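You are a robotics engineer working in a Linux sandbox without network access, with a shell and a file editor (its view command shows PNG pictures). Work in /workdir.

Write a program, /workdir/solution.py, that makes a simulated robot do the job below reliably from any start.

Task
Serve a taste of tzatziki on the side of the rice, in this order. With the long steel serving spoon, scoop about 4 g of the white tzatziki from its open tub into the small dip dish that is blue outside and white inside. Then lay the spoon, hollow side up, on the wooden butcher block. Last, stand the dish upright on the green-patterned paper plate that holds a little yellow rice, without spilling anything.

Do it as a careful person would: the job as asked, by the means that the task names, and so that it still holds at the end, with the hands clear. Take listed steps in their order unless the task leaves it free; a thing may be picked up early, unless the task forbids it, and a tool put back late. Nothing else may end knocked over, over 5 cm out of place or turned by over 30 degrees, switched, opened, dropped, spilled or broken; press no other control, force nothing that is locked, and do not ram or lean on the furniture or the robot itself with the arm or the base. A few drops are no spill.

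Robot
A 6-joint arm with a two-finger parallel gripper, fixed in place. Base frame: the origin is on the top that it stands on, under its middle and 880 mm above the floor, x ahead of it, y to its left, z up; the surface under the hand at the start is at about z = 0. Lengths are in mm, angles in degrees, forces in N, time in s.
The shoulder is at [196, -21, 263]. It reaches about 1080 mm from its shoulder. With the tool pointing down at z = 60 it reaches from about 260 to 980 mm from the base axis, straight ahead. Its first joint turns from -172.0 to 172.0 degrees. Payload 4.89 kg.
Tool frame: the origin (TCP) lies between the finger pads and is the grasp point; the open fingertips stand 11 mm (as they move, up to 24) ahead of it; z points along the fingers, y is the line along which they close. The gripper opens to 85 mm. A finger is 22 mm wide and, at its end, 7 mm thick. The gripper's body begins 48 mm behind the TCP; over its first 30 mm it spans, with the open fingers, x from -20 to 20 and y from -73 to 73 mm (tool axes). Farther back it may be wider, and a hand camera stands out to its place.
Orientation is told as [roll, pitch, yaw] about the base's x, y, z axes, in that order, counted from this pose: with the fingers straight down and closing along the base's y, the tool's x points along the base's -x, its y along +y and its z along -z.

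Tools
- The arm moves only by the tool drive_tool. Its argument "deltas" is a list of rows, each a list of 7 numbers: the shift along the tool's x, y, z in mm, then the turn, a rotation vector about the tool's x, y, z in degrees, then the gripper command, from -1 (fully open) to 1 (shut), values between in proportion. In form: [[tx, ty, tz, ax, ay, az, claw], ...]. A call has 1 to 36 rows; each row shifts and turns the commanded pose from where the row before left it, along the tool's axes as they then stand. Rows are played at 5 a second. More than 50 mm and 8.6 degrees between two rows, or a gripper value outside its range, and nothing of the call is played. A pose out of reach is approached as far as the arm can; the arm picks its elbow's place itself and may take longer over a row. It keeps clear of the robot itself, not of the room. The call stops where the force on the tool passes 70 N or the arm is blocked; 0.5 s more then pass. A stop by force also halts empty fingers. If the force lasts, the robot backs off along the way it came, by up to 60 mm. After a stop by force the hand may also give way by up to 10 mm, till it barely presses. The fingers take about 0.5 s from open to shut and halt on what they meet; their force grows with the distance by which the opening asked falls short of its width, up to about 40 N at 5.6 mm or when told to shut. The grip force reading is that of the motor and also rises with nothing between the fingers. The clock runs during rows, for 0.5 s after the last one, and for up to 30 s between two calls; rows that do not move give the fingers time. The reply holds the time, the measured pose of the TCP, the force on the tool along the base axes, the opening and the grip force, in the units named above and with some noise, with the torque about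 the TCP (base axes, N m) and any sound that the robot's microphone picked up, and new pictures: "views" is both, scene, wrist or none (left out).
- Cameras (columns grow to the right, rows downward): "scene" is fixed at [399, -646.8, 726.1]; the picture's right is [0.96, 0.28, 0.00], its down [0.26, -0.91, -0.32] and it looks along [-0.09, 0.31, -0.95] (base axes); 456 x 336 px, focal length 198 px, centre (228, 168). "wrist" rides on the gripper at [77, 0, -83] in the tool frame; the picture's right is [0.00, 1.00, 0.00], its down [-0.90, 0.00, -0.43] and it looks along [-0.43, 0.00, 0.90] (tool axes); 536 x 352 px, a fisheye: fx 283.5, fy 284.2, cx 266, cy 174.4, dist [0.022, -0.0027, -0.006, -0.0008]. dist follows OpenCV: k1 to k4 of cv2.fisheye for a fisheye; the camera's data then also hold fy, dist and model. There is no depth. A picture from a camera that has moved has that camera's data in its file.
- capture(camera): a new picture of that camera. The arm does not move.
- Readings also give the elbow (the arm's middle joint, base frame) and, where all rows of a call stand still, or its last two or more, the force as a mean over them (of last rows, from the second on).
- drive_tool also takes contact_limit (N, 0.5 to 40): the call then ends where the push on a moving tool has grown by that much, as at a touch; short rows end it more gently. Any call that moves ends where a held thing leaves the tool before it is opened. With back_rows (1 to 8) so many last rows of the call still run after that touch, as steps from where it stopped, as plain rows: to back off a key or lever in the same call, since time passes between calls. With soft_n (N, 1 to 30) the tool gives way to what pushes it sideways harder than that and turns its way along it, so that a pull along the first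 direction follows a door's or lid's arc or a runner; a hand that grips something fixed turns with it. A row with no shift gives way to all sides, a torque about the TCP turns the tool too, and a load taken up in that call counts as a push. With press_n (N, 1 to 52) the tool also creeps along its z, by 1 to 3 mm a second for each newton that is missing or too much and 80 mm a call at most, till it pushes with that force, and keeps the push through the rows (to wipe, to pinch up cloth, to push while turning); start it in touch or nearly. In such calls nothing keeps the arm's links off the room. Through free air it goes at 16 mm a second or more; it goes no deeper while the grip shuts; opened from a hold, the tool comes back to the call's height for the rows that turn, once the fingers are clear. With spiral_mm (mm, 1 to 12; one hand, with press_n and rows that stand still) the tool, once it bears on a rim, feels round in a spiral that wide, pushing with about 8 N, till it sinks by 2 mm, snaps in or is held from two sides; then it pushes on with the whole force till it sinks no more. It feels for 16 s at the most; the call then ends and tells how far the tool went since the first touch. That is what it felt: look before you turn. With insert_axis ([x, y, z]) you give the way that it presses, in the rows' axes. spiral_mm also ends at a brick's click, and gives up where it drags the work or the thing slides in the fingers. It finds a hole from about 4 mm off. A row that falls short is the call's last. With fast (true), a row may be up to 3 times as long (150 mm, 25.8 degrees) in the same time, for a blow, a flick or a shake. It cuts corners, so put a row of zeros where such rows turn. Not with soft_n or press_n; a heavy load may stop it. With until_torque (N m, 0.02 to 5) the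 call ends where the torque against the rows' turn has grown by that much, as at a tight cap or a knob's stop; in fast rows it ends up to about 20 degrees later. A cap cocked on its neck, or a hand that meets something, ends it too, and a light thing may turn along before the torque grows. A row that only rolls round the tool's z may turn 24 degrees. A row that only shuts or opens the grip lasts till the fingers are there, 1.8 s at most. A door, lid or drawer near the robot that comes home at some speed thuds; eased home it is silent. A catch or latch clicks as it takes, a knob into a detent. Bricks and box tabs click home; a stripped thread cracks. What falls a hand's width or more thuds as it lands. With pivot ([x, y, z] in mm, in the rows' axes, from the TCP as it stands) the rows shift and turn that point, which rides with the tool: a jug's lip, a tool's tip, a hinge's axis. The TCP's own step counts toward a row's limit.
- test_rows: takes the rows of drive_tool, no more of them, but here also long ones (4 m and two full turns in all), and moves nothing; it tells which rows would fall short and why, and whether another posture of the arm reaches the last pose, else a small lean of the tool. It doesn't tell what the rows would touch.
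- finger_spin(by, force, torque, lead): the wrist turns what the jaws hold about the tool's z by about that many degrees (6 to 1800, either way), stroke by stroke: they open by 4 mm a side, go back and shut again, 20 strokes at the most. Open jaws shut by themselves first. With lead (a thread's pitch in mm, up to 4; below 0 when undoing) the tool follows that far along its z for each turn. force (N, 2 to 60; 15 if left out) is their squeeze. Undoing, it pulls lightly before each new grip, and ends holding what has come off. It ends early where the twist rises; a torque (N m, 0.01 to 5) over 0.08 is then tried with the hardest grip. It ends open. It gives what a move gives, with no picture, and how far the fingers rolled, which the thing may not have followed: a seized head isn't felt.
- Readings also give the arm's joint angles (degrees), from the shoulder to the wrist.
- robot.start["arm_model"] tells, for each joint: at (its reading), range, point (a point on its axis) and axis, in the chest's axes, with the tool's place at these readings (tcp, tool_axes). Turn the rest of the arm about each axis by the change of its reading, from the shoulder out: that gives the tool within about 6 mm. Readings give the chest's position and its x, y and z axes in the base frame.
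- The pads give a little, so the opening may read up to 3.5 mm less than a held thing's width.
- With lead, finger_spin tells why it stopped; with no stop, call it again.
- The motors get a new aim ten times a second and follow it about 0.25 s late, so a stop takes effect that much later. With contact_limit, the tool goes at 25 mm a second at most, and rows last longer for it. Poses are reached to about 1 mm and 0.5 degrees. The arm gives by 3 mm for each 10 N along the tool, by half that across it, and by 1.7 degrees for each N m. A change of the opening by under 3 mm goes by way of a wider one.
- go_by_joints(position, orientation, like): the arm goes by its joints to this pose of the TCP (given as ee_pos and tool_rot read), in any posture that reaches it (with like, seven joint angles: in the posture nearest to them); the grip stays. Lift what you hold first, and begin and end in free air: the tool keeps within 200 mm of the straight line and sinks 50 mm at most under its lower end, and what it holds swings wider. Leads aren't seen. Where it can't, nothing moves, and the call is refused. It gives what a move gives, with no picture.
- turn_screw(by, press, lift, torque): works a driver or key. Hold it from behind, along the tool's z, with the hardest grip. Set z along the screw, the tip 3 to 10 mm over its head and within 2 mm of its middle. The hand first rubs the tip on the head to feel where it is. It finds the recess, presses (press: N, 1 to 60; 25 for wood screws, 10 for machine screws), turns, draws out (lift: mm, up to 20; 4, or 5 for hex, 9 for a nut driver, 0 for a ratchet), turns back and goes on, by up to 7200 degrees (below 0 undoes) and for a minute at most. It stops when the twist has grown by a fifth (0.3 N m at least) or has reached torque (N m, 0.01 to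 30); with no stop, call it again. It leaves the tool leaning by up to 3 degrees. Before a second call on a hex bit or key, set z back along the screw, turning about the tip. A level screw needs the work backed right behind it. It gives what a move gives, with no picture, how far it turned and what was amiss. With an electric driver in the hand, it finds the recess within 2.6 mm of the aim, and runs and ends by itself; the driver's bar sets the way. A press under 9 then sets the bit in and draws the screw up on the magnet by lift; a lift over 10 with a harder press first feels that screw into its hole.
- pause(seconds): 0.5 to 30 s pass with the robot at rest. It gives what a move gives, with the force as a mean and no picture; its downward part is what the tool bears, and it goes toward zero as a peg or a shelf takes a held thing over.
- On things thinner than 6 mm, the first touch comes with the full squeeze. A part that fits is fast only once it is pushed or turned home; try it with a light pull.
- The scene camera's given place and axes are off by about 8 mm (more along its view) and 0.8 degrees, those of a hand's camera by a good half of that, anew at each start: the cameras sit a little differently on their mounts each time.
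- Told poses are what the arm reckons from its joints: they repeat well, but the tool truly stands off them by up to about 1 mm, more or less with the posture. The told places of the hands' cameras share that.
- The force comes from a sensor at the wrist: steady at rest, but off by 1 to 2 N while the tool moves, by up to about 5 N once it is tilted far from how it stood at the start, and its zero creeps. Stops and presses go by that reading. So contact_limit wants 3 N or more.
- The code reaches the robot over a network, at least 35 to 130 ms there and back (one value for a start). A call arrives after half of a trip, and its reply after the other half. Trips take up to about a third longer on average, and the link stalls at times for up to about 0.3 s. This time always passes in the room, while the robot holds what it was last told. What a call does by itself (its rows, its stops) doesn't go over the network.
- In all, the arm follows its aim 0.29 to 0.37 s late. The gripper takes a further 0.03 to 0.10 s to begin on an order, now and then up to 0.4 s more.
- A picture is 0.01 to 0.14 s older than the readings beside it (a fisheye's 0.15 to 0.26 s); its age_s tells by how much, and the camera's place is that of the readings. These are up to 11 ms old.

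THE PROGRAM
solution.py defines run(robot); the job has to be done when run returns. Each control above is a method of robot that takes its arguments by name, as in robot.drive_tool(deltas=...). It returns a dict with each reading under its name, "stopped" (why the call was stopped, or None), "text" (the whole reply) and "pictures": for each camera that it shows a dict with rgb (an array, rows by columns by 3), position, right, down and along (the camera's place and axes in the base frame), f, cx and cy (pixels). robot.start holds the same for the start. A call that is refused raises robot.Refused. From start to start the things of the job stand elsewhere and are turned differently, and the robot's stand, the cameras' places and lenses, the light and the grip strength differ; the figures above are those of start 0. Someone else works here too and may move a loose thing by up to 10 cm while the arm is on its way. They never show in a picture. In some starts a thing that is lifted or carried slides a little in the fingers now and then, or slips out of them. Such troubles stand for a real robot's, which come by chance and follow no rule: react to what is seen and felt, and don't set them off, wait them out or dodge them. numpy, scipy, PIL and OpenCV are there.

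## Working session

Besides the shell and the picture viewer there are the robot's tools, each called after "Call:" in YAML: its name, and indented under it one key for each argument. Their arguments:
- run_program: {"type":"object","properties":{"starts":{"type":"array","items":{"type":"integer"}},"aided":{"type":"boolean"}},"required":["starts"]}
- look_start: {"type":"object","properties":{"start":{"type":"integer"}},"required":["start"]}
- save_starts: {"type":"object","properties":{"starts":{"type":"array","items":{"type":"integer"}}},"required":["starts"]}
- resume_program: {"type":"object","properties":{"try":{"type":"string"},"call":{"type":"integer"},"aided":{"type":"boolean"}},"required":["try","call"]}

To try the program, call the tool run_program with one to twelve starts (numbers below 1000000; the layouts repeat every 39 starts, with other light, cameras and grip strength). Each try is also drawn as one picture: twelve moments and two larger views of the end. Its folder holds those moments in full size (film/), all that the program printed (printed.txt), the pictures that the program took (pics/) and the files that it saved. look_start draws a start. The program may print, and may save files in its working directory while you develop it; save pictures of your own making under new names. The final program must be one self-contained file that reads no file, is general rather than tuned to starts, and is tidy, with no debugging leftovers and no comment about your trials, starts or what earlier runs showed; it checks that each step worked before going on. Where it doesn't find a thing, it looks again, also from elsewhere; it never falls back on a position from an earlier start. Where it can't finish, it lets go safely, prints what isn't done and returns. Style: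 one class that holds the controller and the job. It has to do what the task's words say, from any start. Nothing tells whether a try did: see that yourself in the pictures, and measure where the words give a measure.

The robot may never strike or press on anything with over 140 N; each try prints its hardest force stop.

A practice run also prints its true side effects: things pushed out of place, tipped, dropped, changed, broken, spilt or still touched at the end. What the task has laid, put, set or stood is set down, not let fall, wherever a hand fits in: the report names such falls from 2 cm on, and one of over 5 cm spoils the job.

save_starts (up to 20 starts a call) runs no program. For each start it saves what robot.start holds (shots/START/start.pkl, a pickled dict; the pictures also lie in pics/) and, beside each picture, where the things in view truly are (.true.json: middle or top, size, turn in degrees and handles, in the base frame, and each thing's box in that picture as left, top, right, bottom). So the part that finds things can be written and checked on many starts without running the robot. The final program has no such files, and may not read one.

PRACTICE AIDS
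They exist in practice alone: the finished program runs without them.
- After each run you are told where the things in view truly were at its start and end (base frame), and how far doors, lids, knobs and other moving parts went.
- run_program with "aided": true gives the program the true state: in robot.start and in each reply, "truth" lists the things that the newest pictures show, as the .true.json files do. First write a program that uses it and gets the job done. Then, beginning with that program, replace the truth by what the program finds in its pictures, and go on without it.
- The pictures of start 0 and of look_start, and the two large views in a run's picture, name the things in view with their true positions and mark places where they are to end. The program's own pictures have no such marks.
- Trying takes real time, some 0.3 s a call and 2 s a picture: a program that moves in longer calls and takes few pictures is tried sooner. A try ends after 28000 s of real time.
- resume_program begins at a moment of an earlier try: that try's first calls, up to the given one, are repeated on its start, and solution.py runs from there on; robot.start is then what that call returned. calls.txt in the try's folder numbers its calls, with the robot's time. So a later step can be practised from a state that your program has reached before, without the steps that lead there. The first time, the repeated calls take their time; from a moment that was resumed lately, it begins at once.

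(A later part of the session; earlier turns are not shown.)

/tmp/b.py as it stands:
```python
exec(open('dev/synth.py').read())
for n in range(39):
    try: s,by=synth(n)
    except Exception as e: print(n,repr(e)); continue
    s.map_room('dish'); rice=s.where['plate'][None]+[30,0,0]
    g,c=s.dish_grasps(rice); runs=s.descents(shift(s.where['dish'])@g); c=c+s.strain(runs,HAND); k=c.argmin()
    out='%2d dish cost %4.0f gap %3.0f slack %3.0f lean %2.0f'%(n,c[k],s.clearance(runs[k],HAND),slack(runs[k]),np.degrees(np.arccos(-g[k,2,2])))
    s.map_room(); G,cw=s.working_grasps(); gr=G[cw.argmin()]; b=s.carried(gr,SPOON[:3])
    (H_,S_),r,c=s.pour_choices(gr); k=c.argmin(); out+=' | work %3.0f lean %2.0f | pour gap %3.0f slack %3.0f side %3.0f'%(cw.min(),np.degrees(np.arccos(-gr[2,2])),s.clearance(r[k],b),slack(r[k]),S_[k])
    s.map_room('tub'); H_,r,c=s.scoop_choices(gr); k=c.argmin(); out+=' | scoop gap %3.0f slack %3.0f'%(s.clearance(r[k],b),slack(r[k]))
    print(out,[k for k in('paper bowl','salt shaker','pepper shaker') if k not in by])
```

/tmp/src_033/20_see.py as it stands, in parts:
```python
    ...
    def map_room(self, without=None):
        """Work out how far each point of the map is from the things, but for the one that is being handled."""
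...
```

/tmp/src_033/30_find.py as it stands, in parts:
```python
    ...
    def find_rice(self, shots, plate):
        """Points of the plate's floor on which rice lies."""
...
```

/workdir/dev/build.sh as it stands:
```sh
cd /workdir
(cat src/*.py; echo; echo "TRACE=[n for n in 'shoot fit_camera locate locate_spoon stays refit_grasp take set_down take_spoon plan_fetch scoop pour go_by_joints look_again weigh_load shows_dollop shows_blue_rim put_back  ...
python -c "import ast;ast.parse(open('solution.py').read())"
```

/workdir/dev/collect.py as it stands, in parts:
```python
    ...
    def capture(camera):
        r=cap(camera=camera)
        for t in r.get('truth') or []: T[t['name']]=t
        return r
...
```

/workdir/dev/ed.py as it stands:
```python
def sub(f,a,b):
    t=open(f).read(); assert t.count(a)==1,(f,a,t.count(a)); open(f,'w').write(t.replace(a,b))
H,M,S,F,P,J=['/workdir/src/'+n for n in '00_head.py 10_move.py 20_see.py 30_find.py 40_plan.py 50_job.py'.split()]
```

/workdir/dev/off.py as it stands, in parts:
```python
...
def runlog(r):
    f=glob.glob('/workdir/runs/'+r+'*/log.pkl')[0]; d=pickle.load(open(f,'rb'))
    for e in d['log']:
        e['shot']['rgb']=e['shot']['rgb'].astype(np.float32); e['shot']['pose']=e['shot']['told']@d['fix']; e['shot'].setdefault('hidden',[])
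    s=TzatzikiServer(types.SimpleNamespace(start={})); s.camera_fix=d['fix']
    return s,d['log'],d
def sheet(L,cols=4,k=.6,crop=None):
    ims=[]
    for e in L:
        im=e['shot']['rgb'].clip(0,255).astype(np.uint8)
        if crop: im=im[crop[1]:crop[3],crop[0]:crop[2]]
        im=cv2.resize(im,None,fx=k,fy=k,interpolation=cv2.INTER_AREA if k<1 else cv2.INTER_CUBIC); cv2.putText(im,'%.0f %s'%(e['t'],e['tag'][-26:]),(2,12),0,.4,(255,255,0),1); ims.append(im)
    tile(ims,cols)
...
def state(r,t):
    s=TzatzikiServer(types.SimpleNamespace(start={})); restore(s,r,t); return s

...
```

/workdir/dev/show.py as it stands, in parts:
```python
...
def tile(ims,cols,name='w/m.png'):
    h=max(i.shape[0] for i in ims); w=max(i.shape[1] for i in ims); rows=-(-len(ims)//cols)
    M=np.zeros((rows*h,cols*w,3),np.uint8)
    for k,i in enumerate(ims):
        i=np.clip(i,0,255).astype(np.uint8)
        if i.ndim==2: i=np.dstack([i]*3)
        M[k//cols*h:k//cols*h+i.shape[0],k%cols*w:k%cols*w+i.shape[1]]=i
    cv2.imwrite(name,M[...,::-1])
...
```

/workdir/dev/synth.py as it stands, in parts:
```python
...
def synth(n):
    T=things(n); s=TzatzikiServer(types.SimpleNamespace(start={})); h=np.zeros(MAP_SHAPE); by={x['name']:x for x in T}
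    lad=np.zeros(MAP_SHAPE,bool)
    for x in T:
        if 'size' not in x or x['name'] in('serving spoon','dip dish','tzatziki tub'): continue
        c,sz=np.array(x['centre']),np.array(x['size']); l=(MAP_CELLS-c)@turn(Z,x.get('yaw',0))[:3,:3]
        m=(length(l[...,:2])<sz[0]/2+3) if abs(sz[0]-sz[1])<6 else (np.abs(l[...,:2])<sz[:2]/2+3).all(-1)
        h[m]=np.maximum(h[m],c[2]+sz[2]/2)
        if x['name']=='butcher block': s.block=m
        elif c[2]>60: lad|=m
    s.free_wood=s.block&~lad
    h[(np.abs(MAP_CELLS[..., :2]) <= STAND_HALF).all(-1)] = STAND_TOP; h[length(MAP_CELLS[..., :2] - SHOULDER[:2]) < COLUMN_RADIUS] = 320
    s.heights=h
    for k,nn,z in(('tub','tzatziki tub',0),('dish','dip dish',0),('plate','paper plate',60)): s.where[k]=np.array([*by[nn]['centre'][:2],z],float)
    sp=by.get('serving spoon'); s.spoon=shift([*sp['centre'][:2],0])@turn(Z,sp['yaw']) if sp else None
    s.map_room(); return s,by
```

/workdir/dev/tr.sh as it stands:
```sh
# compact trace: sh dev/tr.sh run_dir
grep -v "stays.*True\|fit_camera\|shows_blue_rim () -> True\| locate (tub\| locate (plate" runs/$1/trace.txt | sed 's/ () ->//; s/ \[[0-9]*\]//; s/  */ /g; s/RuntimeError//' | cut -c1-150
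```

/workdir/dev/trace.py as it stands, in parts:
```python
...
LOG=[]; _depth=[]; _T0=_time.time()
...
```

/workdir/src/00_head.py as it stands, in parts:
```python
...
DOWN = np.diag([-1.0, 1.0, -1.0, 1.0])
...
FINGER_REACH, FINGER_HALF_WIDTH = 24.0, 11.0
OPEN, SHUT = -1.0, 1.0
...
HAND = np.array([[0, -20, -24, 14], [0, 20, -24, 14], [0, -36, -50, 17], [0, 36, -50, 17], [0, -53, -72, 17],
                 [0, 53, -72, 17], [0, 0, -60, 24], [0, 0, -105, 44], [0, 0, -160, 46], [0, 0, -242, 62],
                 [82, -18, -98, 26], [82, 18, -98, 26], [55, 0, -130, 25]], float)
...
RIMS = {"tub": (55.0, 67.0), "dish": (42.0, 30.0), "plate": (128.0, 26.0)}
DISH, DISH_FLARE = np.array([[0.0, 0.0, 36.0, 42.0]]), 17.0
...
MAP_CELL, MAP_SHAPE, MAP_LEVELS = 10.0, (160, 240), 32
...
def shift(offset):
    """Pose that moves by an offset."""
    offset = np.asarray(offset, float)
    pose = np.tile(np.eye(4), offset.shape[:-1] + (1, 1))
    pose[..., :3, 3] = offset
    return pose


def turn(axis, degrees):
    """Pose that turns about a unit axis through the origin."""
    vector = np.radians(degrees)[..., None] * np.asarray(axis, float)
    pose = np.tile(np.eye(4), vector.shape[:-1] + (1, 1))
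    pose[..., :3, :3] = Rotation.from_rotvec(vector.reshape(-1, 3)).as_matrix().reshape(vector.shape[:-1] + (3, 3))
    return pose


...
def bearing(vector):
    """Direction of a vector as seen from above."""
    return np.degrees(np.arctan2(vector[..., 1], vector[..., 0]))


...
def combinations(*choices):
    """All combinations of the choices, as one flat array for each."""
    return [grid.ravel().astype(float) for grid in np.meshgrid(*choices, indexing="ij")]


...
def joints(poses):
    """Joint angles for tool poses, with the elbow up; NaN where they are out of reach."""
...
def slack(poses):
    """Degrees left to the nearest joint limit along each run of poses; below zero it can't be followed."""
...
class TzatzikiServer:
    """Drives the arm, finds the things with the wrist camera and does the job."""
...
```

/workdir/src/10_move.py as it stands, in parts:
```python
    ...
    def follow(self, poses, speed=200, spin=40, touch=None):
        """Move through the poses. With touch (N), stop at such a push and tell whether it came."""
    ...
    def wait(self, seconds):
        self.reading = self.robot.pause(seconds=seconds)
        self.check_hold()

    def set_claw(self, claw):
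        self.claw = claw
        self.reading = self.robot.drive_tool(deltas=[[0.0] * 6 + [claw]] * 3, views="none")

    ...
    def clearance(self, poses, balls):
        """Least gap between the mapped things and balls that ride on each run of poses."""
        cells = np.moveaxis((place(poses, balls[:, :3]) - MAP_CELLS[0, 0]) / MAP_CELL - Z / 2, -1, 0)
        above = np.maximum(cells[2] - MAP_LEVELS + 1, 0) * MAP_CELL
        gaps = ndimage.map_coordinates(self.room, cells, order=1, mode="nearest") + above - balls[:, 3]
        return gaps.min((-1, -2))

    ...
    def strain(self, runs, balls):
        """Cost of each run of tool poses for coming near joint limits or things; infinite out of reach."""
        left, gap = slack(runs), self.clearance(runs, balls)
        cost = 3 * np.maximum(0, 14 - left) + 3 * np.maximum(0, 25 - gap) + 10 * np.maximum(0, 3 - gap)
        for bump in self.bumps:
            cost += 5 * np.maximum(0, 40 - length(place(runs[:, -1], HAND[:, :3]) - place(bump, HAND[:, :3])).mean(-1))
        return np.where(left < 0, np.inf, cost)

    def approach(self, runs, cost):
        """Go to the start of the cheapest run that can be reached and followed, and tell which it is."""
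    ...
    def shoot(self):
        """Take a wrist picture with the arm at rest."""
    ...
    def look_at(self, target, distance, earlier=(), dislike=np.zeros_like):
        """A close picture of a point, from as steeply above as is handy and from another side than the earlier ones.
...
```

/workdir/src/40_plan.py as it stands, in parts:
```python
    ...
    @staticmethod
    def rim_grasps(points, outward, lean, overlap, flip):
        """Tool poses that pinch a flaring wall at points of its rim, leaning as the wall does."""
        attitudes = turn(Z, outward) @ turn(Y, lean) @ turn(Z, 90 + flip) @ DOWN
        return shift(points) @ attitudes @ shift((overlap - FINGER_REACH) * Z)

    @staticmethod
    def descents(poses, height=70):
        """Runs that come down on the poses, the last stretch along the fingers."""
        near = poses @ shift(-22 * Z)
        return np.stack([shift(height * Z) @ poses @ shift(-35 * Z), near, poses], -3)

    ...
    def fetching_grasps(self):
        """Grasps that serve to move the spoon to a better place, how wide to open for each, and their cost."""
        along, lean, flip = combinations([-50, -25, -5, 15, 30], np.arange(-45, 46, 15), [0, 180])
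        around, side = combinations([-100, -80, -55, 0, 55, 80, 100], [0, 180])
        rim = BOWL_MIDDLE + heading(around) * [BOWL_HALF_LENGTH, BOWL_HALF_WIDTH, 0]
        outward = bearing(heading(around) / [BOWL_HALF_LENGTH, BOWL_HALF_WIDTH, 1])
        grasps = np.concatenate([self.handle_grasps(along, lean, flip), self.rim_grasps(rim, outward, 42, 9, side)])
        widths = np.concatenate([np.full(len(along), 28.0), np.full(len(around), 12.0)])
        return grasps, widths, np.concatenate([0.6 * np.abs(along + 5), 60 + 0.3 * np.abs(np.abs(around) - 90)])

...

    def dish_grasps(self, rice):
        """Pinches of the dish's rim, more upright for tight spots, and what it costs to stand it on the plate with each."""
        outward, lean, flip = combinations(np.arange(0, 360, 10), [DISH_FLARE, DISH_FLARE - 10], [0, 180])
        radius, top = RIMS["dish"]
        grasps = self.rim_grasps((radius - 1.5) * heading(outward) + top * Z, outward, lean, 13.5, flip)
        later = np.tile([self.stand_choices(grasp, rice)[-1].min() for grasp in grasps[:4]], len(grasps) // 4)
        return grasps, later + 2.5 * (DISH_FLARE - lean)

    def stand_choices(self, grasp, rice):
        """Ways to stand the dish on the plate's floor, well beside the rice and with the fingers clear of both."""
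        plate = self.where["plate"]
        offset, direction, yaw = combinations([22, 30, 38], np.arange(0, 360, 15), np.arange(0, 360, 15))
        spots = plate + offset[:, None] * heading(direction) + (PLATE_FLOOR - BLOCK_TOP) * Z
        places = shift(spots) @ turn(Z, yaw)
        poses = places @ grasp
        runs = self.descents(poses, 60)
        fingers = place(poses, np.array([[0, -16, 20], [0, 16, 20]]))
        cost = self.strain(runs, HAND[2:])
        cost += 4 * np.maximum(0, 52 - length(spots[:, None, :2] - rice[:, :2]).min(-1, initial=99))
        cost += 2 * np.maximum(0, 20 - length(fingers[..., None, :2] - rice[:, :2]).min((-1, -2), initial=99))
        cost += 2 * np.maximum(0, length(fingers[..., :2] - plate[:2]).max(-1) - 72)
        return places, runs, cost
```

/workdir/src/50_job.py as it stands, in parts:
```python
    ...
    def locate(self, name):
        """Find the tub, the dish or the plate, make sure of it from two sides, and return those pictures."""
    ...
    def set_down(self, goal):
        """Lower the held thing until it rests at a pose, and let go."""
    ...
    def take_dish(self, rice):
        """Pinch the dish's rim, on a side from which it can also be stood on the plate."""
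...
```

```bash
cd /workdir; python - <<'E'
exec(open('dev/ed.py').read())
t=open(P).read(); a=t.index('    def dish_grasps'); b=t.index('    def stand_choices')
open(P,'w').write(t[:a]+'''    def dish_grasps(self, rice):
        """Pinches of the dish's rim, also askew for tight or far spots, and what it costs to stand it on the plate with each."""
        radius, top = RIMS["dish"]
        lean, tilt, flip = combinations([-10, 0, 9], [-36, -18, 0, 18, 36], [0, 180])
        pinches = self.rim_grasps((radius - 1.5) * X + top * Z, 0, DISH_FLARE + lean, tilt, 13.5, flip)
        cost = [self.stand_choices(pinch, rice)[-1].min() for pinch in pinches] + 2.5 * np.abs(lean) + 0.04 * tilt ** 2
        sides = turn(Z, np.arange(0, 360, 10))
        return (sides[:, None] @ pinches).reshape(-1, 4, 4), np.tile(cost, len(sides))

'''+t[b:])
sub(P,'''    def rim_grasps(points, outward, lean, overlap, flip):
        """Tool poses that pinch a flaring wall at points of its rim, leaning as the wall does."""
        attitudes = turn(Z, outward) @ turn(Y, lean) @ turn(Z, 90 + flip) @ DOWN
        return shift(points) @ attitudes @ shift((overlap - FINGER_REACH) * Z)
''','''    def rim_grasps(points, outward, lean, tilt, overlap, flip):
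        """Tool poses that pinch a flaring wall at points of its rim, leaning as the wall does and tilted along it."""
        attitudes = turn(Z, outward) @ turn(Y, lean) @ turn(X, tilt) @ turn(Z, 90 + flip) @ DOWN
        return shift(points) @ attitudes @ shift(np.multiply.outer(overlap - FINGER_REACH - np.abs(tilt) / 12, Z))
''')
sub(P,'outward, 42, 9, side','outward, 42, 0, 9, side')
sub('/workdir/dev/synth.py','''    lad=np.zeros''','''    B=by['butcher block']
    for nn,p,sz in(('pepper shaker',(466,118,14),(42,42,88)),('salt shaker',(476,203,14),(42,42,88)),('paper bowl',(237,207,51),(180,180,42))):
        if nn not in by: T.append(dict(name=nn,centre=B['centre']+turn(Z,B['yaw'])[:3,:3]@p,size=sz))
    lad=np.zeros''')
E
sed -i "s/lean %2.0f'%(n,c\[k\],s.clearance(runs\[k\],HAND),slack(runs\[k\]),np.degrees(np.arccos(-g\[k,2,2\])))/lean %2.0f tilt %3.0f'%(n,c[k],s.clearance(runs[k],HAND),slack(runs[k]),abs(np.degrees(np.arcsin(g[k,2,1]))),np.degrees(np.arcsin(g[k,2,0])))/; s/print(out,.*/print(out)/" /tmp/b.py; time python /tmp/b.py
```

```text
 0 dish cost   45 gap  14 slack  16 lean 17 tilt  17 | work  10 lean 52 | pour gap  58 slack  29 side  35 | scoop gap  62 slack  35
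 1 dish cost    0 gap  30 slack  20 lean 17 tilt  -0 | work   6 lean 52 | pour gap  37 slack  16 side -20 | scoop gap  61 slack  15
 2 dish cost    0 gap  65 slack  15 lean 17 tilt   0 | work   6 lean 52 | pour gap  82 slack  16 side -20 | scoop gap  38 slack  16
 3 dish cost    0 gap  33 slack  21 lean 17 tilt   0 | work   6 lean 52 | pour gap  39 slack  24 side  20 | scoop gap  78 slack  18
 4 dish cost   22 gap  18 slack  37 lean 17 tilt   0 | work  12 lean 52 | pour gap  39 slack  20 side  20 | scoop gap  42 slack  37
 5 dish cost    0 gap  27 slack  39 lean 17 tilt   0 | work   9 lean 52 | pour gap  39 slack  24 side  20 | scoop gap  72 slack  35
 6 dish cost    0 gap  28 slack  38 lean 17 tilt   0 | work   6 lean 52 | pour gap  39 slack  28 side  20 | scoop gap  62 slack  18
 7 dish cost    0 gap  27 slack  26 lean 17 tilt   0 | work  12 lean 52 | pour gap  39 slack  17 side  20 | scoop gap  38 slack  35
 8 dish cost    0 gap  35 slack  40 lean 17 tilt   0 | work   0 lean 52 | pour gap  39 slack  21 side   0 | scoop gap  78 slack  19
 9 dish cost    0 gap  30 slack  16 lean 17 tilt   0 | work  10 lean 52 | pour gap  54 slack  15 side -35 | scoop gap  32 slack  14
10 dish cost    0 gap  90 slack  16 lean 17 tilt   0 | work   6 lean 52 | pour gap 100 slack  16 side -20 | scoop gap  33 slack  15
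11 dish cost    0 gap  69 slack  15 lean 17 tilt   0 | work   6 lean 52 | pour gap  83 slack  16 side -20 | scoop gap  33 slack  16
12 dish cost    0 gap  83 slack  15 lean 17 tilt   0 | work   6 lean 52 | pour gap  34 slack  14 side  20 | scoop gap  37 slack  16
13 dish cost    0 gap  31 slack  16 lean 17 tilt   0 | work   0 lean 52 | pour gap  29 slack  21 side   0 | scoop gap  86 slack  16
14 dish cost    0 gap  78 slack  14 lean 17 tilt   0 | work   0 lean 52 | pour gap 115 slack  14 side   0 | scoop gap  33 slack  14
15 dish cost   24 gap  22 slack  13 lean 17 tilt  17 | work  13 lean 52 | pour gap  60 slack  29 side  35 | scoop gap  62 slack  34
16 dish cost    0 gap  60 slack  15 lean 17 tilt   0 | work   6 lean 52 | pour gap  60 slack  17 side -20 | scoop gap  34 slack  16
17 dish cost    0 gap  72 slack  14 lean 17 tilt   0 | work   1 lean 52 | pour gap  42 slack  14 side   0 | scoop gap  37 slack  16
18 dish cost   22 gap  18 slack  39 lean 17 tilt   0 | work   9 lean 52 | pour gap  39 slack  25 side  20 | scoop gap  62 slack  35
19 dish cost   12 gap  21 slack  38 lean 17 tilt   0 | work   9 lean 52 | pour gap  39 slack  21 side  20 | scoop gap  62 slack  35
20 dish cost    4 gap  58 slack  13 lean 17 tilt   0 | work   9 lean 52 | pour gap  32 slack  15 side  20 | scoop gap  32 slack  15
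21 dish cost    0 gap  27 slack  38 lean 17 tilt   0 | work   9 lean 52 | pour gap  39 slack  21 side  20 | scoop gap  67 slack  36
22 dish cost    0 gap  66 slack  15 lean 17 tilt   0 | work   5 lean 52 | pour gap 113 slack  12 side   0 | scoop gap  34 slack  15
23 dish cost   50 gap  13 slack  18 lean 17 tilt  17 | work   9 lean 52 | pour gap  39 slack  22 side  20 | scoop gap  81 slack  21
24 dish cost   22 gap  18 slack  39 lean 17 tilt   0 | work   9 lean 52 | pour gap  39 slack  24 side  20 | scoop gap  62 slack  34
25 dish cost    0 gap  62 slack  16 lean 17 tilt   0 | work   6 lean 52 | pour gap  40 slack  16 side  20 | scoop gap  43 slack  15
26 dish cost    0 gap  76 slack  16 lean 17 tilt   0 | work   6 lean 52 | pour gap  27 slack  14 side  20 | scoop gap  37 slack  15
27 dish cost    0 gap  61 slack  15 lean 17 tilt   0 | work   6 lean 52 | pour gap  36 slack  15 side  20 | scoop gap  35 slack  16
28 dish cost    0 gap  87 slack  14 lean 17 tilt   0 | work   4 lean 52 | pour gap  35 slack  13 side   0 | scoop gap  34 slack  15
29 dish cost   13 gap  25 slack  26 lean 17 tilt  17 | work  10 lean 52 | pour gap  29 slack  22 side  35 | scoop gap  62 slack  15
30 dish cost    0 gap  31 slack  30 lean 17 tilt   0 | work   9 lean 52 | pour gap  39 slack  19 side  20 | scoop gap  76 slack  29
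31 dish cost    0 gap  80 slack  15 lean 17 tilt   0 | work   6 lean 52 | pour gap  89 slack  14 side -20 | scoop gap  92 slack  15
32 dish cost    0 gap  72 slack  15 lean 17 tilt   0 | work   6 lean 52 | pour gap  83 slack  16 side -20 | scoop gap  36 slack  15
33 dish cost    0 gap  27 slack  39 lean 17 tilt   0 | work   9 lean 52 | pour gap  39 slack  24 side  20 | scoop gap  65 slack  34
34 dish cost    5 gap  23 slack  37 lean 17 tilt   0 | work  12 lean 52 | pour gap  39 slack  20 side  20 | scoop gap  39 slack  31
35 dish cost    0 gap  41 slack  14 lean 17 tilt   0 | work   9 lean 52 | pour gap  38 slack  13 side  20 | scoop gap  35 slack  14
36 dish cost    0 gap  78 slack  14 lean 17 tilt   0 | work   6 lean 52 | pour gap  34 slack  16 side  20 | scoop gap  38 slack  14
37 dish cost  186 gap  -4 slack  17 lean 26 tilt   0 | work  10 lean 52 | pour gap  41 slack  25 side  35 | scoop gap  76 slack  19
38 dish cost    0 gap  32 slack  23 lean 17 tilt  -0 | work   0 lean 52 | pour gap  67 slack  15 side   0 | scoop gap  71 slack  16
real	0m39.702s
user	0m37.947s
sys	0m1.932s
```

```bash
cd /workdir; cat > /tmp/c.py <<'E'
exec(open('dev/synth.py').read())
for s in (synth(37)[0],state('033_start76',327)):
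    s.map_room('dish'); radius,top=RIMS['dish']
    o,lean,tilt,flip=combinations(np.arange(0,360,5),[7,17,26,34],[-45,-36,-27,-18,-9,0,9,18,27,36,45],[0,180])
    g=turn(Z,o)@s.rim_grasps((radius-1.5)*X+top*Z,0,lean,tilt,13.5,flip); runs=s.descents(shift(s.where['dish'])@g)
    gap,sl=s.clearance(runs,HAND),slack(runs)
    for L in (7,17,26,34):
        k=np.argsort(-np.where((sl>2)&(lean==L),gap,-99))[:3]; print(L,np.column_stack([o,tilt,flip,gap,sl])[k].round(0).tolist())
s,L,d=runlog('033_start76'); e=[e for e in L if e['tag']=='take'][-1]; print(e['tool'],joints(e['tool']))
s2=state('033_start76',327); s2.map_room('dish'); print(s2.clearance(e['tool'][None],HAND))
E
python /tmp/c.py
```

```text
7 [[260.0, 36.0, 0.0, -8.0, 16.0], [270.0, 36.0, 0.0, -8.0, 10.0], [275.0, 36.0, 0.0, -8.0, 4.0]]
17 [[255.0, 27.0, 0.0, -3.0, 6.0], [255.0, 27.0, 180.0, -3.0, 5.0], [250.0, 27.0, 180.0, -7.0, 10.0]]
26 [[185.0, -9.0, 180.0, -2.0, 17.0], [185.0, -9.0, 0.0, -2.0, 17.0], [175.0, -18.0, 180.0, -4.0, 20.0]]
34 [[190.0, 0.0, 180.0, -7.0, 27.0], [190.0, 0.0, 0.0, -7.0, 27.0], [185.0, -9.0, 180.0, -8.0, 27.0]]
7 [[120.0, -27.0, 0.0, -6.0, 3.0], [120.0, -27.0, 180.0, -6.0, 3.0], [255.0, 36.0, 0.0, -6.0, 17.0]]
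17 [[205.0, 18.0, 180.0, 0.0, 4.0], [205.0, 18.0, 0.0, 0.0, 4.0], [250.0, 27.0, 180.0, -3.0, 10.0]]
26 [[185.0, -9.0, 180.0, 4.0, 17.0], [185.0, -9.0, 0.0, 4.0, 17.0], [190.0, 0.0, 0.0, 2.0, 18.0]]
34 [[190.0, 0.0, 180.0, -0.0, 27.0], [190.0, 0.0, 0.0, -0.0, 27.0], [200.0, 9.0, 180.0, -1.0, 27.0]]
[[   0.18   -0.89    0.42 1062.3 ]
 [  -0.98   -0.16    0.07   39.8 ]
 [   0.     -0.42   -0.91   36.1 ]
 [   0.      0.      0.      1.  ]] [  -7.1    82.74   22.39  129.27   82.93 -105.83]
1.4278488313579736
```

```bash
cd /workdir; cat > /tmp/x2.py <<'E'
import os,re
_serve=TzatzikiServer.serve
def dump(s):
    rice=s.find_rice(s.locate('plate'),s.where['plate']); s.take_dish(rice)
    out=bearing(s.grasp[:3,3]); runs=[]
    for spot in ((520,200),(600,100),(450,250)):
        for h in range(0,360,15):
            runs.append([shift([*spot,z])@turn(Z,h)@turn(Y,-a)@turn(Z,-out)@s.grasp for a,z in((0,120),(40,110),(80,100),(112,95))])
    runs=np.array(runs); b=s.approach(runs,s.strain(runs,HAND)); s.follow(runs[b,1:],80,30); s.wait(8); s.shoot(); LOG[-1]['tag']='dump'
    for k in range(3): s.follow([shift(-25*Z)@runs[b,-1],runs[b,-1]],220); s.wait(2)
    s.wait(4); s.shoot(); LOG[-1]['tag']='dump'
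def pinch(s):
    s.heights=np.zeros(MAP_SHAPE); s.block=np.zeros(MAP_SHAPE,bool); s.map_room(); c=np.array([224.,-381,0])
    for lean,tilt,ov in((17,0,13.5),(17,0,12),(17,0,15),(7,0,13.5),(26,0,13.5),(17,18,13.5),(17,36,13.5)):
        s.look_at(c,250); T=s.robot.capture(camera='wrist')['truth']; x=[x for x in T if x['name']=='dip dish'][0]; c=np.array([*x['centre'][:2],0.]); s.where['dish']=c
        g=turn(Z,np.arange(60,200,10))[:,None]@s.rim_grasps(40.5*X+30*Z,0,lean,tilt,ov,np.array([0,180])); runs=s.descents(shift(c)@g.reshape(-1,4,4))
        b=s.approach(runs,s.strain(runs,HAND)); s.set_claw(1-40/85); s.follow(runs[b,1],60); s.follow(runs[b,2],25); s.set_claw(SHUT); s.held='dish'; s.seat=s.grasp=np.linalg.inv(shift(c))@s.pose; W=[s.reading['width']]
        p=s.pose; s.follow(shift(20*Z)@p,30); W.append(s.reading['width']); s.follow([shift([0,0,90])@p,shift([0,90,90])@p,shift([0,0,90])@p],130); W.append(s.reading['width'])
        s.shoot(); x=[x for x in s.robot.capture(camera='wrist')['truth'] if x['name']=='dip dish'][0]
        s.set_down(shift(c)); print(lean,tilt,ov,W,(np.array(x['centre'])-c-[0,0,105]).round(0).tolist(),x.get('tilt'))
def serve(s):
    if 'start2/' in os.getcwd()+'/': return pinch(s)
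    s.stand_dish=lambda: dump(s); _serve(s)
TzatzikiServer.serve=serve
E
sh dev/build.sh /tmp/x2.py
```

```text
(no output)
```

Call:
run_program:
  starts: [2,158,197,236]
  aided: true

```text
start 2: the program ran to its end; ended at 182 s after 133 calls; force stops 0; side effects: none; picture: runs/034_start2/film.png
truly, at the start (base frame, mm): serving spoon middle [582.0, 220.0, 11.0], turned 82.0 degrees; tzatziki tub middle [393.0, -134.0, 34.0], turned 83.0 degrees; dip dish middle [224.0, -381.0, 15.0], turned 30.0 degrees; butcher block middle [801.0, -222.0, 30.0], turned 180.0 degrees; paper plate middle [770.0, -345.0, 73.0], turned 180.0 degrees; pepper shaker middle [335.0, -340.0, 44.0], turned -150.0 degrees; paper bowl middle [564.0, -429.0, 81.0], turned -180.0 degrees; salt shaker middle [325.0, -425.0, 44.0], turned 180.0 degrees; tzatziki tub lid middle [365.0, 0.0, 5.0], turned 180.0 degrees
truly, at the end (base frame, mm): serving spoon middle [582.0, 220.0, 11.0], turned 82.0 degrees; tzatziki tub middle [393.0, -134.0, 34.0], turned 83.0 degrees; dip dish middle [220.0, -382.0, 15.0], turned 30.0 degrees; butcher block middle [801.0, -222.0, 30.0], turned 180.0 degrees; paper plate middle [770.0, -345.0, 73.0], turned 180.0 degrees; pepper shaker middle [335.0, -340.0, 44.0], turned -150.0 degrees; salt shaker middle [325.0, -425.0, 44.0], turned 180.0 degrees; paper bowl middle [564.0, -429.0, 81.0], turned -180.0 degrees; plastic fork middle [190.0, -60.0, 6.0], turned -96.0 degrees; olive oil bottle middle [-100.0, -430.0, 144.0], turned -170.0 degrees; tzatziki tub lid middle [365.0, 0.0, 5.0], turned 180.0 degrees; lid middle [-100.0, -430.0, 282.0], turned -170.0 degrees
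17 0 13.5 [5.1, 5.1, 5.1] [0.0, 0.0, 0.0] 1
17 0 12 [5.1, 5.1, 5.1] [0.0, 1.0, 1.0] 1
17 0 15 [8.7, 8.7, 8.7] [0.0, -1.0, 0.0] 0
7 0 13.5 [6.3, 5.1, 5.1] [-2.0, -1.0, -4.0] 7
26 0 13.5 [5.1, 5.1, 5.1] [-1.0, -2.0, 5.0] 10
17 18 13.5 [5.1, 5.1, 5.1] [-1.0, 1.0, 1.0] 4
17 36 13.5 [5.1, 5.1, 5.1] [0.0, -1.0, 4.0] 9

start 158: the program ran to its end; ended at 250 s after 137 calls; force stops 0; side effects: oil dish tipped; spilled 3 ml or g; oil dish is still touched; something was spilt; picture: runs/034_start158/film.png
truly, at the start (base frame, mm): serving spoon middle [582.0, 220.0, 11.0], turned 82.0 degrees; tzatziki tub middle [393.0, -134.0, 34.0], turned 83.0 degrees; dip dish middle [224.0, -381.0, 15.0], turned 30.0 degrees; butcher block middle [801.0, -222.0, 30.0], turned 180.0 degrees; paper plate middle [770.0, -345.0, 73.0], turned 180.0 degrees; tzatziki tub lid middle [365.0, 0.0, 5.0], turned 180.0 degrees; plastic fork middle [190.0, -60.0, 6.0], turned -96.0 degrees
truly, at the end (base frame, mm): serving spoon middle [679.0, -122.0, 71.0], turned 45.0 degrees; tzatziki tub middle [393.0, -134.0, 34.0], turned 83.0 degrees; dip dish middle [603.0, 114.0, 90.0], turned -33.0 degrees; butcher block middle [801.0, -223.0, 30.0], turned -180.0 degrees; paper plate middle [770.0, -345.0, 73.0], turned 180.0 degrees; tzatziki tub lid middle [365.0, 0.0, 5.0], turned 180.0 degrees; pita wedge middle [850.0, -210.0, 91.0]; kefta kebab middle [966.0, -119.0, 105.0], turned 161.0 degrees

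start 197: the program ran to its end; ended at 2675 s after 1346 calls; force stops 0; side effects: tzatziki tipped; serving spoon tipped; serving spoon on the floor; spilled 246 ml or g; tzatziki was pushed out of place; something was spilt; picture: runs/034_start197/film.png
truly, at the start (base frame, mm): serving spoon middle [582.0, 220.0, 11.0], turned 82.0 degrees; tzatziki tub middle [393.0, -134.0, 34.0], turned 83.0 degrees; dip dish middle [224.0, -381.0, 15.0], turned 30.0 degrees; butcher block middle [801.0, -222.0, 30.0], turned 180.0 degrees; paper plate middle [770.0, -345.0, 73.0], turned 180.0 degrees; pita wedge middle [850.0, -210.0, 91.0]; tzatziki tub lid middle [365.0, 0.0, 5.0], turned 180.0 degrees; pita wedge middle [902.0, -252.0, 91.0]; kefta kebab middle [950.0, -149.0, 105.0], turned 160.0 degrees; kefta kebab middle [943.0, -185.0, 106.0], turned 160.0 degrees; paper bowl middle [564.0, -429.0, 81.0], turned -180.0 degrees
truly, at the end (base frame, mm): tzatziki tub middle [383.0, -126.0, 51.0], turned -30.0 degrees; dip dish middle [224.0, -381.0, 15.0], turned 30.0 degrees; butcher block middle [801.0, -222.0, 30.0], turned 180.0 degrees; paper plate middle [770.0, -345.0, 73.0], turned 180.0 degrees; paper bowl middle [564.0, -429.0, 81.0], turned -180.0 degrees; pita wedge middle [850.0, -210.0, 91.0]; pita wedge middle [902.0, -252.0, 91.0]; pita wedge middle [935.0, -287.0, 89.0]; pepper shaker middle [335.0, -340.0, 44.0], turned -150.0 degrees; salt shaker middle [325.0, -425.0, 44.0], turned 180.0 degrees; kefta kebab middle [943.0, -185.0, 106.0], turned 160.0 degrees
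Trouble: the spoon slipped out of the fingers.
Trouble: the spoon slipped out of the fingers.
Trouble: the spoon is not to be found.
Trouble: the spoon is not to be found.
Trouble: the spoon is not to be found.
Trouble: the spoon is not to be found.
Trouble: the spoon is not to be found.
Trouble: the spoon is not to be found.
Trouble: the spoon is not to be found.
Trouble: the spoon is not to be found.
Trouble: the spoon is not where it was seen.
Trouble: the spoon is not to be found.
Not done: spooning the tzatziki into the dish; laying the spoon on the block; standing the dish on the plate.

start 236: the program ran to its end; ended at 307 s after 163 calls; force stops 0; side effects: oil dish tipped; oil dish is still touched; picture: runs/034_start236/film.png
truly, at the start (base frame, mm): serving spoon middle [582.0, 220.0, 11.0], turned 82.0 degrees; tzatziki tub middle [393.0, -134.0, 34.0], turned 83.0 degrees; dip dish middle [224.0, -381.0, 15.0], turned 30.0 degrees; butcher block middle [801.0, -222.0, 30.0], turned 180.0 degrees; paper plate middle [770.0, -345.0, 73.0], turned 180.0 degrees; pita wedge middle [850.0, -210.0, 91.0]; tzatziki tub lid middle [365.0, 0.0, 5.0], turned 180.0 degrees; paper bowl middle [564.0, -429.0, 81.0], turned -180.0 degrees; pepper shaker middle [335.0, -340.0, 44.0], turned -150.0 degrees; pita wedge middle [902.0, -252.0, 91.0]
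truly, at the end (base frame, mm): tzatziki tub middle [393.0, -134.0, 34.0], turned 83.0 degrees; dip dish middle [603.0, 114.0, 89.0], turned -33.0 degrees; butcher block middle [801.0, -223.0, 30.0], turned -180.0 degrees; paper plate middle [770.0, -345.0, 73.0], turned 180.0 degrees; tzatziki tub lid middle [365.0, 0.0, 5.0], turned 180.0 degrees; pita wedge middle [850.0, -210.0, 91.0]; kefta kebab middle [966.0, -119.0, 105.0], turned 161.0 degrees
Trouble: the spoon is not where it was seen.
```

```bash
cd /workdir
for s in 197 158 236; do echo == $s; sh dev/tr.sh 034_start$s | head -24; done; awk '$2>105 && $2<165' runs/034_start197/calls.txt | cut -c1-100 | tr '\n' ';'; cat > /tmp/b.py <<'E'
exec(open('dev/off.py').read())
s,L,d=runlog('034_start197'); E=[e for e in L if e['t']>95][:14]
for e in E: print(e['t'],e['tag'],e['tool'][:3,3],e['shot']['width'])
for r in('034_start158','034_start236'): E+=runlog(r)[1][-1:]
sheet(E,4,.7)
E
python /tmp/b.py
```

```text
== 197
53.5 locate (dish) -> (,) ([223.4, -380.9, 0.0],0.82) w 85.0 
86.5 locate_spoon (<582 222 0|82>,0.45,-1.95) w 85.0 
108.5 take (spoon,30) -> w 11.3 
109.9 take_spoon w 11.3 
116.8 refit_grasp ([1.5, 1.0, -0.3, 1.0, -0.6, 1.5],0.67) w 11.3 
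125.5 refit_grasp ([0.3, 0.3, 0.5, 6.1, 0.1, -1.5],0.58) w 11.3 
125.5 weigh_load 10.10 (31.00,0.83) w 11.3 
134.8 refit_grasp ([0.3, -0.1, 0.0, 0.9, 0.1, 0.1],0.59) w 11.3 
134.8 weigh_load 2.16 (17.50,0.72) w 11.3 
144.2 refit_grasp ([1.0, 0.0, 0.0, 4.4, 0.1, 0.1],0.62) w 11.3 
144.2 weigh_load 5.65 (25.00,0.84) w 11.3 
153.5 refit_grasp ([0.1, -0.0, -0.1, 2.4, -0.2, -0.6],0.58) w 11.3 
153.5 weigh_load 2.89 (19.50,0.72) w 11.3 
153.5 scoop (4.00) -> w 11.3 
170.4 set_down w 31.2 
170.4 put_back w 31.2 
177.4 locate_spoon (<580 221 0|82>,0.46,-0.09) w 31.2 
198.2 take !! ('the spoon slipped out of the fingers')
198.2 take_spoon !! ('the spoon slipped out of the fingers')
209.8 locate_spoon (<578 220 0|81>,0.44,-0.14) w 85.0 
230.1 take (spoon,30) -> w 11.7 
231.6 take_spoon w 11.7 
238.4 refit_grasp ([2.1, 0.8, -0.5, 0.3, -0.4, -1.9],0.60) w 11.7 
247.4 refit_grasp ([0.2, -0.1, -0.0, 1.9, 0.0, -0.2],0.57) w 11.7 
== 158
54.1 locate (dish) -> (,) ([223.6, -380.6, 0.0],0.80) w 85.1 
88.4 locate_spoon (<582 222 0|82>,0.45,-1.87) w 85.1 
110.5 take (spoon,30) -> w 11.3 
112.0 take_spoon w 11.3 
118.9 refit_grasp ([-0.1, -0.2, -0.3, 0.2, -0.5, 1.0],0.64) w 11.3 
127.6 refit_grasp ([0.5, -0.1, 0.1, 1.0, -0.1, -0.1],0.61) w 11.3 
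127.6 weigh_load 5.65 (25.00,0.79) w 11.3 
137.0 refit_grasp ([0.1, 0.0, 0.1, 0.4, 0.3, 0.0],0.59) w 11.3 
137.0 weigh_load 4.00 (22.00,0.75) w 11.3 
137.0 scoop (4.00) -> w 11.3 
142.1 refit_grasp ([-0.1, -0.0, 0.0, 0.3, -0.1, 1.0],0.65) w 11.3 
144.0 refit_grasp ([1.3, -0.3, -0.0, -0.3, 0.1, 0.8],0.57) w 11.3 
144.0 weigh_load 3.76 (21.50,0.75) w 11.3 
156.2 refit_grasp ([-1.1, -0.0, -0.0, 0.5, -0.0, 0.2],0.64) w 11.3 
156.2 weigh_load 0.00 (25.50,0.44) w 11.3 
156.2 pour (90.00,-20.00) w 11.3 
173.9 set_down w 31.3 
182.3 locate_spoon (<681 -119 60|44>,0.55,-0.41) w 85.1 
197.0 locate (dish) -> (,) ([223.9, -380.0, 0.0],0.80) w 85.1 
197.0 shows_dollop True (26.50,0.72) w 85.1 
214.7 take (dish,20) -> w 5.3 
== 236
55.3 locate (dish) -> (,) ([223.9, -381.4, 0.0],0.79) w 85.2 
88.9 locate_spoon (<583 221 0|82>,0.43,-2.14) w 85.2 
105.1 stays (spoon) -> False (0.16,4.41) w 29.6 
107.7 take !! ('the spoon is not where it was seen')
107.7 take_spoon !! ('the spoon is not where it was seen')
120.0 locate_spoon (<633 238 1|76>,0.45,-5.42) w 84.8 
141.8 take (spoon,30) -> w 11.6 
143.3 take_spoon w 11.6 
150.7 refit_grasp ([0.1, -0.1, -0.3, 0.7, -0.1, 5.8],0.60) w 11.6 
159.6 refit_grasp ([0.7, -0.0, 0.3, 1.1, -0.0, 0.1],0.56) w 11.6 
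159.6 weigh_load 5.06 (24.00,0.80) w 11.6 
169.1 refit_grasp ([-0.7, -0.1, -0.1, -0.1, 0.0, 0.8],0.59) w 11.6 
169.1 weigh_load 0.00 (25.00,0.54) w 11.6 
178.8 refit_grasp ([0.6, -0.1, 0.2, 0.7, 0.1, -1.1],0.55) w 11.6 
178.8 weigh_load 8.43 (29.00,0.83) w 11.6 
188.6 refit_grasp ([-0.1, -0.0, 0.0, -0.2, -0.1, 0.4],0.58) w 11.6 
188.6 weigh_load 4.00 (22.00,0.76) w 11.6 
188.6 scoop (4.00) -> w 11.6 
195.2 refit_grasp ([-0.5, 0.0, -0.2, 0.0, 0.2, -2.0],0.62) w 11.6 
197.4 refit_grasp ([-0.1, -0.0, -0.0, -0.1, -0.1, 0.2],0.60) w 11.6 
197.4 weigh_load 4.25 (22.50,0.77) w 11.6 
209.8 refit_grasp ([0.0, 0.0, 0.0, 0.4, 0.0, 0.0],0.58) w 11.6 
209.8 weigh_load 0.00 (27.50,0.46) w 11.6 
209.8 pour (90.00,-50.00) w 11.6 
61 105.2 s drive_tool;62 105.3 s capture;63 106.8 s drive_tool;64 108.5 s drive_tool;65 109.9 s drive_tool;66 110.1 s test_rows;67 115.3 s drive_tool;68 116.8 s drive_tool;69 116.8 s capture;70 118.9 s drive_tool;71 120.9 s drive_tool;72 123.0 s drive_tool;73 125.5 s pause;74 125.6 s capture;75 128.1 s drive_tool;76 130.2 s drive_tool;77 132.2 s drive_tool;78 134.8 s pause;79 134.8 s capture;80 137.5 s drive_tool;81 139.6 s drive_tool;82 141.6 s drive_tool;83 144.2 s pause;84 144.2 s capture;85 146.8 s drive_tool;86 148.9 s drive_tool;87 150.9 s drive_tool;88 153.5 s pause;89 153.5 s capture;90 154.8 s test_rows;91 160.2 s drive_tool;92 162.7 s drive_tool;99.0 take_spoon/take [576.5 176.4 122.1] 29.6
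103.2 take_spoon/take [578.1 186.2  42.6] 29.6
105.2 take_spoon/take [578.7 201.   28. ] 29.6
116.8 scoop [ 371.9 -249.4  139.7] 11.3
125.5 scoop [ 372.5 -250.9  140.1] 11.3
134.8 scoop [ 373.1 -252.8  139.3] 11.3
144.2 scoop [ 372.6 -253.4  138.5] 11.3
153.5 scoop [ 372.8 -254.4  138.8] 11.3
173.9 take_spoon/locate_spoon [634.2 221.6 211.6] 31.2
177.4 take_spoon/locate_spoon [524.9 221.3 211.4] 31.2
188.3 take_spoon/take [574.3 176.6 122.6] 30.0
192.5 take_spoon/take [575.6 186.2  43.3] 30.0
194.5 take_spoon/take [577.  201.3  27.3] 30.0
206.4 take_spoon/locate_spoon [632.3 222.  212.2] 85.0
```

View /workdir/w/m.png

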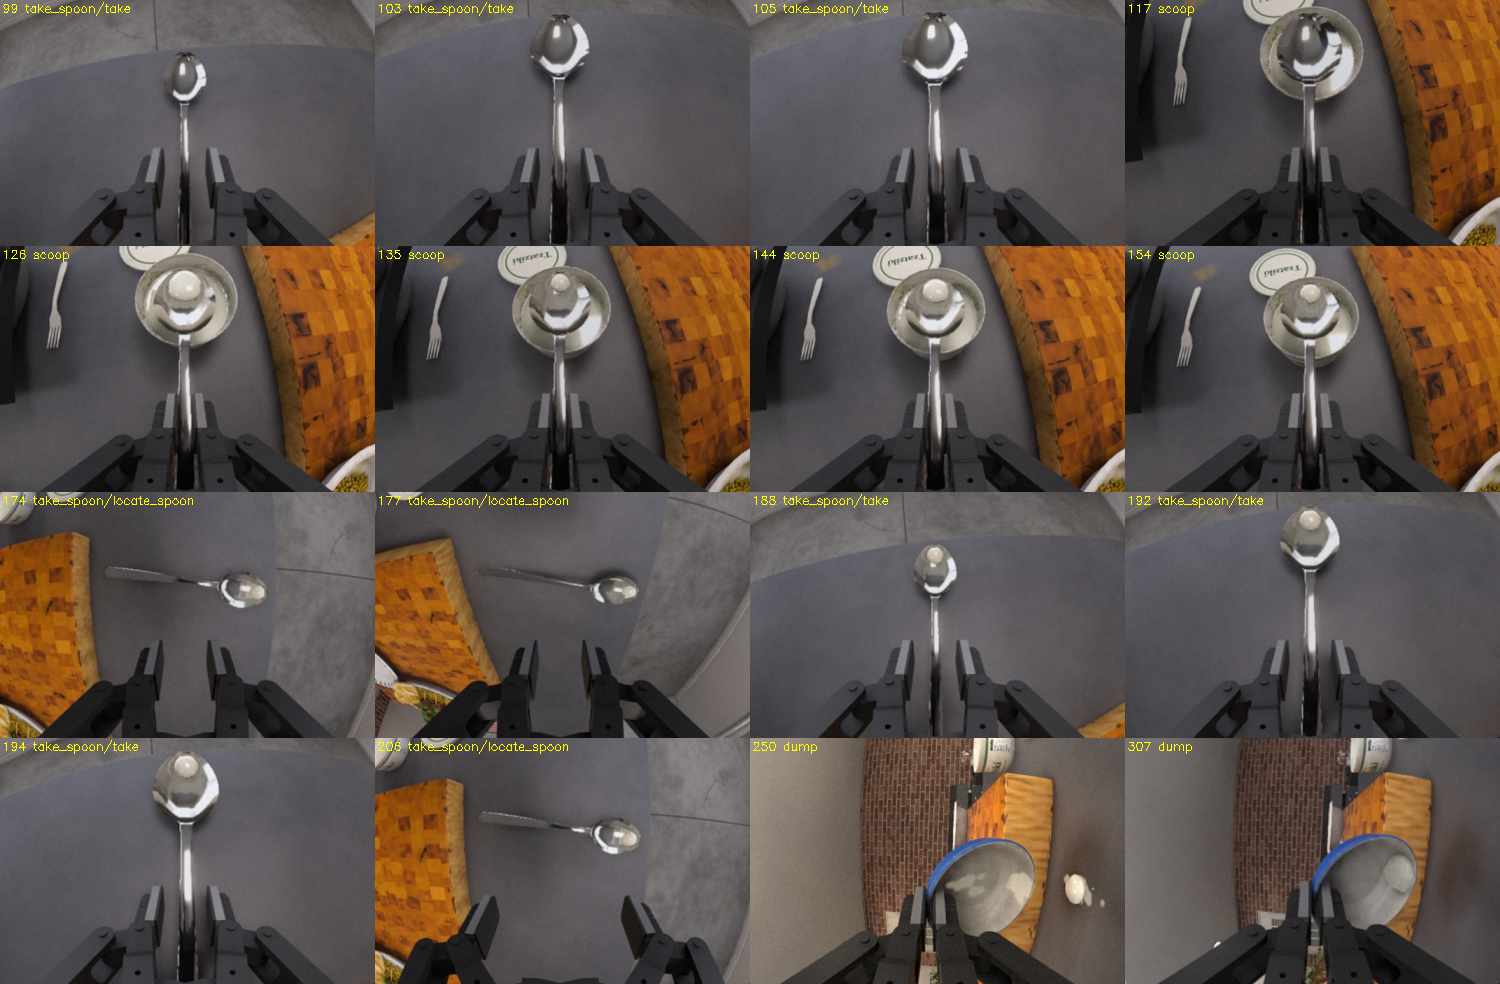

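```bash
cd /workdir; sed -n '/^231.6/,$p' runs/034_start197/trace.txt | head -22 | cut -c1-160;  awk '$2>236 && $2<290' runs/034_start197/calls.txt | cut -c1-100 | tr '\n' ';'; cat > /tmp/b.py <<'E'
exec(open('dev/off.py').read())
s,L,d=runlog('034_start197'); E=[e for e in L if e['t']>235][:12]
for e in E: print(e['t'],e['tag'],e['tool'][:3,3],e['shot']['width'],e['spoon'][:3,3])
sheet(E,4,.7)
E
python /tmp/b.py
```

```text
231.6 [509] take_spoon () ->   w 11.7 
238.4 [526]  refit_grasp () ->  ([2.1, 0.8, -0.5, 0.3, -0.4, -1.9],0.60) w 11.7 
238.4 [526]  stays (tub) -> True (0.44,0.00) w 11.7 
247.4 [556]  refit_grasp () ->  ([0.2, -0.1, -0.0, 1.9, 0.0, -0.2],0.57) w 11.7 
247.4 [556]  stays (tub) -> True (0.43,1.50) w 11.7 
247.4 [556]  weigh_load () -> 6.95 (27.00,0.81) w 11.7 
256.8 [644]  refit_grasp () ->  ([1.8, -0.1, -0.0, 8.2, -0.2, -1.4],0.48) w 11.7 
256.8 [644]  stays (tub) -> False (0.16,10.61) w 11.7 
282.6 look_again !! RuntimeError('the spoon slipped out of the fingers')
282.6 locate !! RuntimeError('the spoon slipped out of the fingers')
282.6 scoop !! RuntimeError('the spoon slipped out of the fingers')
310.5 [1114]   look_again (0) -> (,,,)  w 85.0 
364.8 [1434]   look_again (1) -> (,,,)  w 85.0 
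421.9 [1798]   look_again (2) -> (,,,)  w 85.0 
476.6 [2000]   look_again (3) -> (,,,)  w 85.0 
489.0 locate_spoon !! RuntimeError('the spoon is not to be found')
489.0 take_spoon !! RuntimeError('the spoon is not to be found')
524.2 [2111]   look_again (0) -> (,,,)  w 85.0 
569.9 [2207]   look_again (1) -> (,,,)  w 85.0 
622.9 [2351]   look_again (2) -> (,,,)  w 85.0 
676.6 [2480]   look_again (3) -> (,,,)  w 85.0 
689.0 locate_spoon !! RuntimeError('the spoon is not to be found')
134 237.0 s drive_tool;135 238.4 s drive_tool;136 238.6 s capture;137 240.6 s drive_tool;138 242.8 s drive_tool;139 244.9 s drive_tool;140 247.4 s pause;141 247.5 s capture;142 250.1 s drive_tool;143 252.2 s drive_tool;144 254.2 s drive_tool;145 256.8 s pause;146 256.8 s capture;147 258.6 s drive_tool;148 258.6 s test_rows;149 260.5 s drive_tool;150 260.5 s capture;151 260.6 s test_rows;152 265.5 s drive_tool;153 265.5 s capture;154 265.6 s test_rows;155 271.1 s drive_tool;156 271.1 s capture;157 271.2 s test_rows;158 275.1 s drive_tool;159 275.1 s capture;160 275.2 s test_rows;161 278.8 s drive_tool;162 278.9 s capture;163 278.9 s test_rows;164 282.6 s drive_tool;165 284.0 s drive_tool;166 285.7 s drive_tool;167 287.3 s drive_tool;168 287.4 s test_rows;238.4 scoop [ 381.8 -250.9  139. ] 11.7 [578.48 219.99   0.01]
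247.4 scoop [ 382.6 -252.5  140.6] 11.7 [578.48 219.99   0.01]
256.8 scoop [ 382.6 -254.   140.3] 11.7 [578.48 219.99   0.01]
260.5 scoop/locate [ 274.3 -221.4  169.1] 11.7 [578.48 219.99   0.01]
265.5 scoop/locate [ 501.4 -254.3  170.7] 11.7 [578.48 219.99   0.01]
271.1 scoop/locate/look_again [  60.8 -519.3  409.8] 11.3 [578.48 219.99   0.01]
275.1 scoop/locate/look_again [ 396.3 -394.9  410. ] 11.3 [578.48 219.99   0.01]
278.8 scoop/locate/look_again [571.7 -87.2 411.6] 11.3 [578.48 219.99   0.01]
290.2 take_spoon/locate_spoon [542.1 222.7 212. ] 85.0 [505.15 260.     0.  ]
294.6 take_spoon/locate_spoon [333.4  18.7 212.8] 85.0 [505.15 260.     0.  ]
302.2 take_spoon/locate_spoon/look_again [  63.3 -520.   411.1] 85.0 [505.15 260.     0.  ]
304.9 take_spoon/locate_spoon/look_again [ 395.7 -395.   408.9] 85.0 [505.15 260.     0.  ]
```

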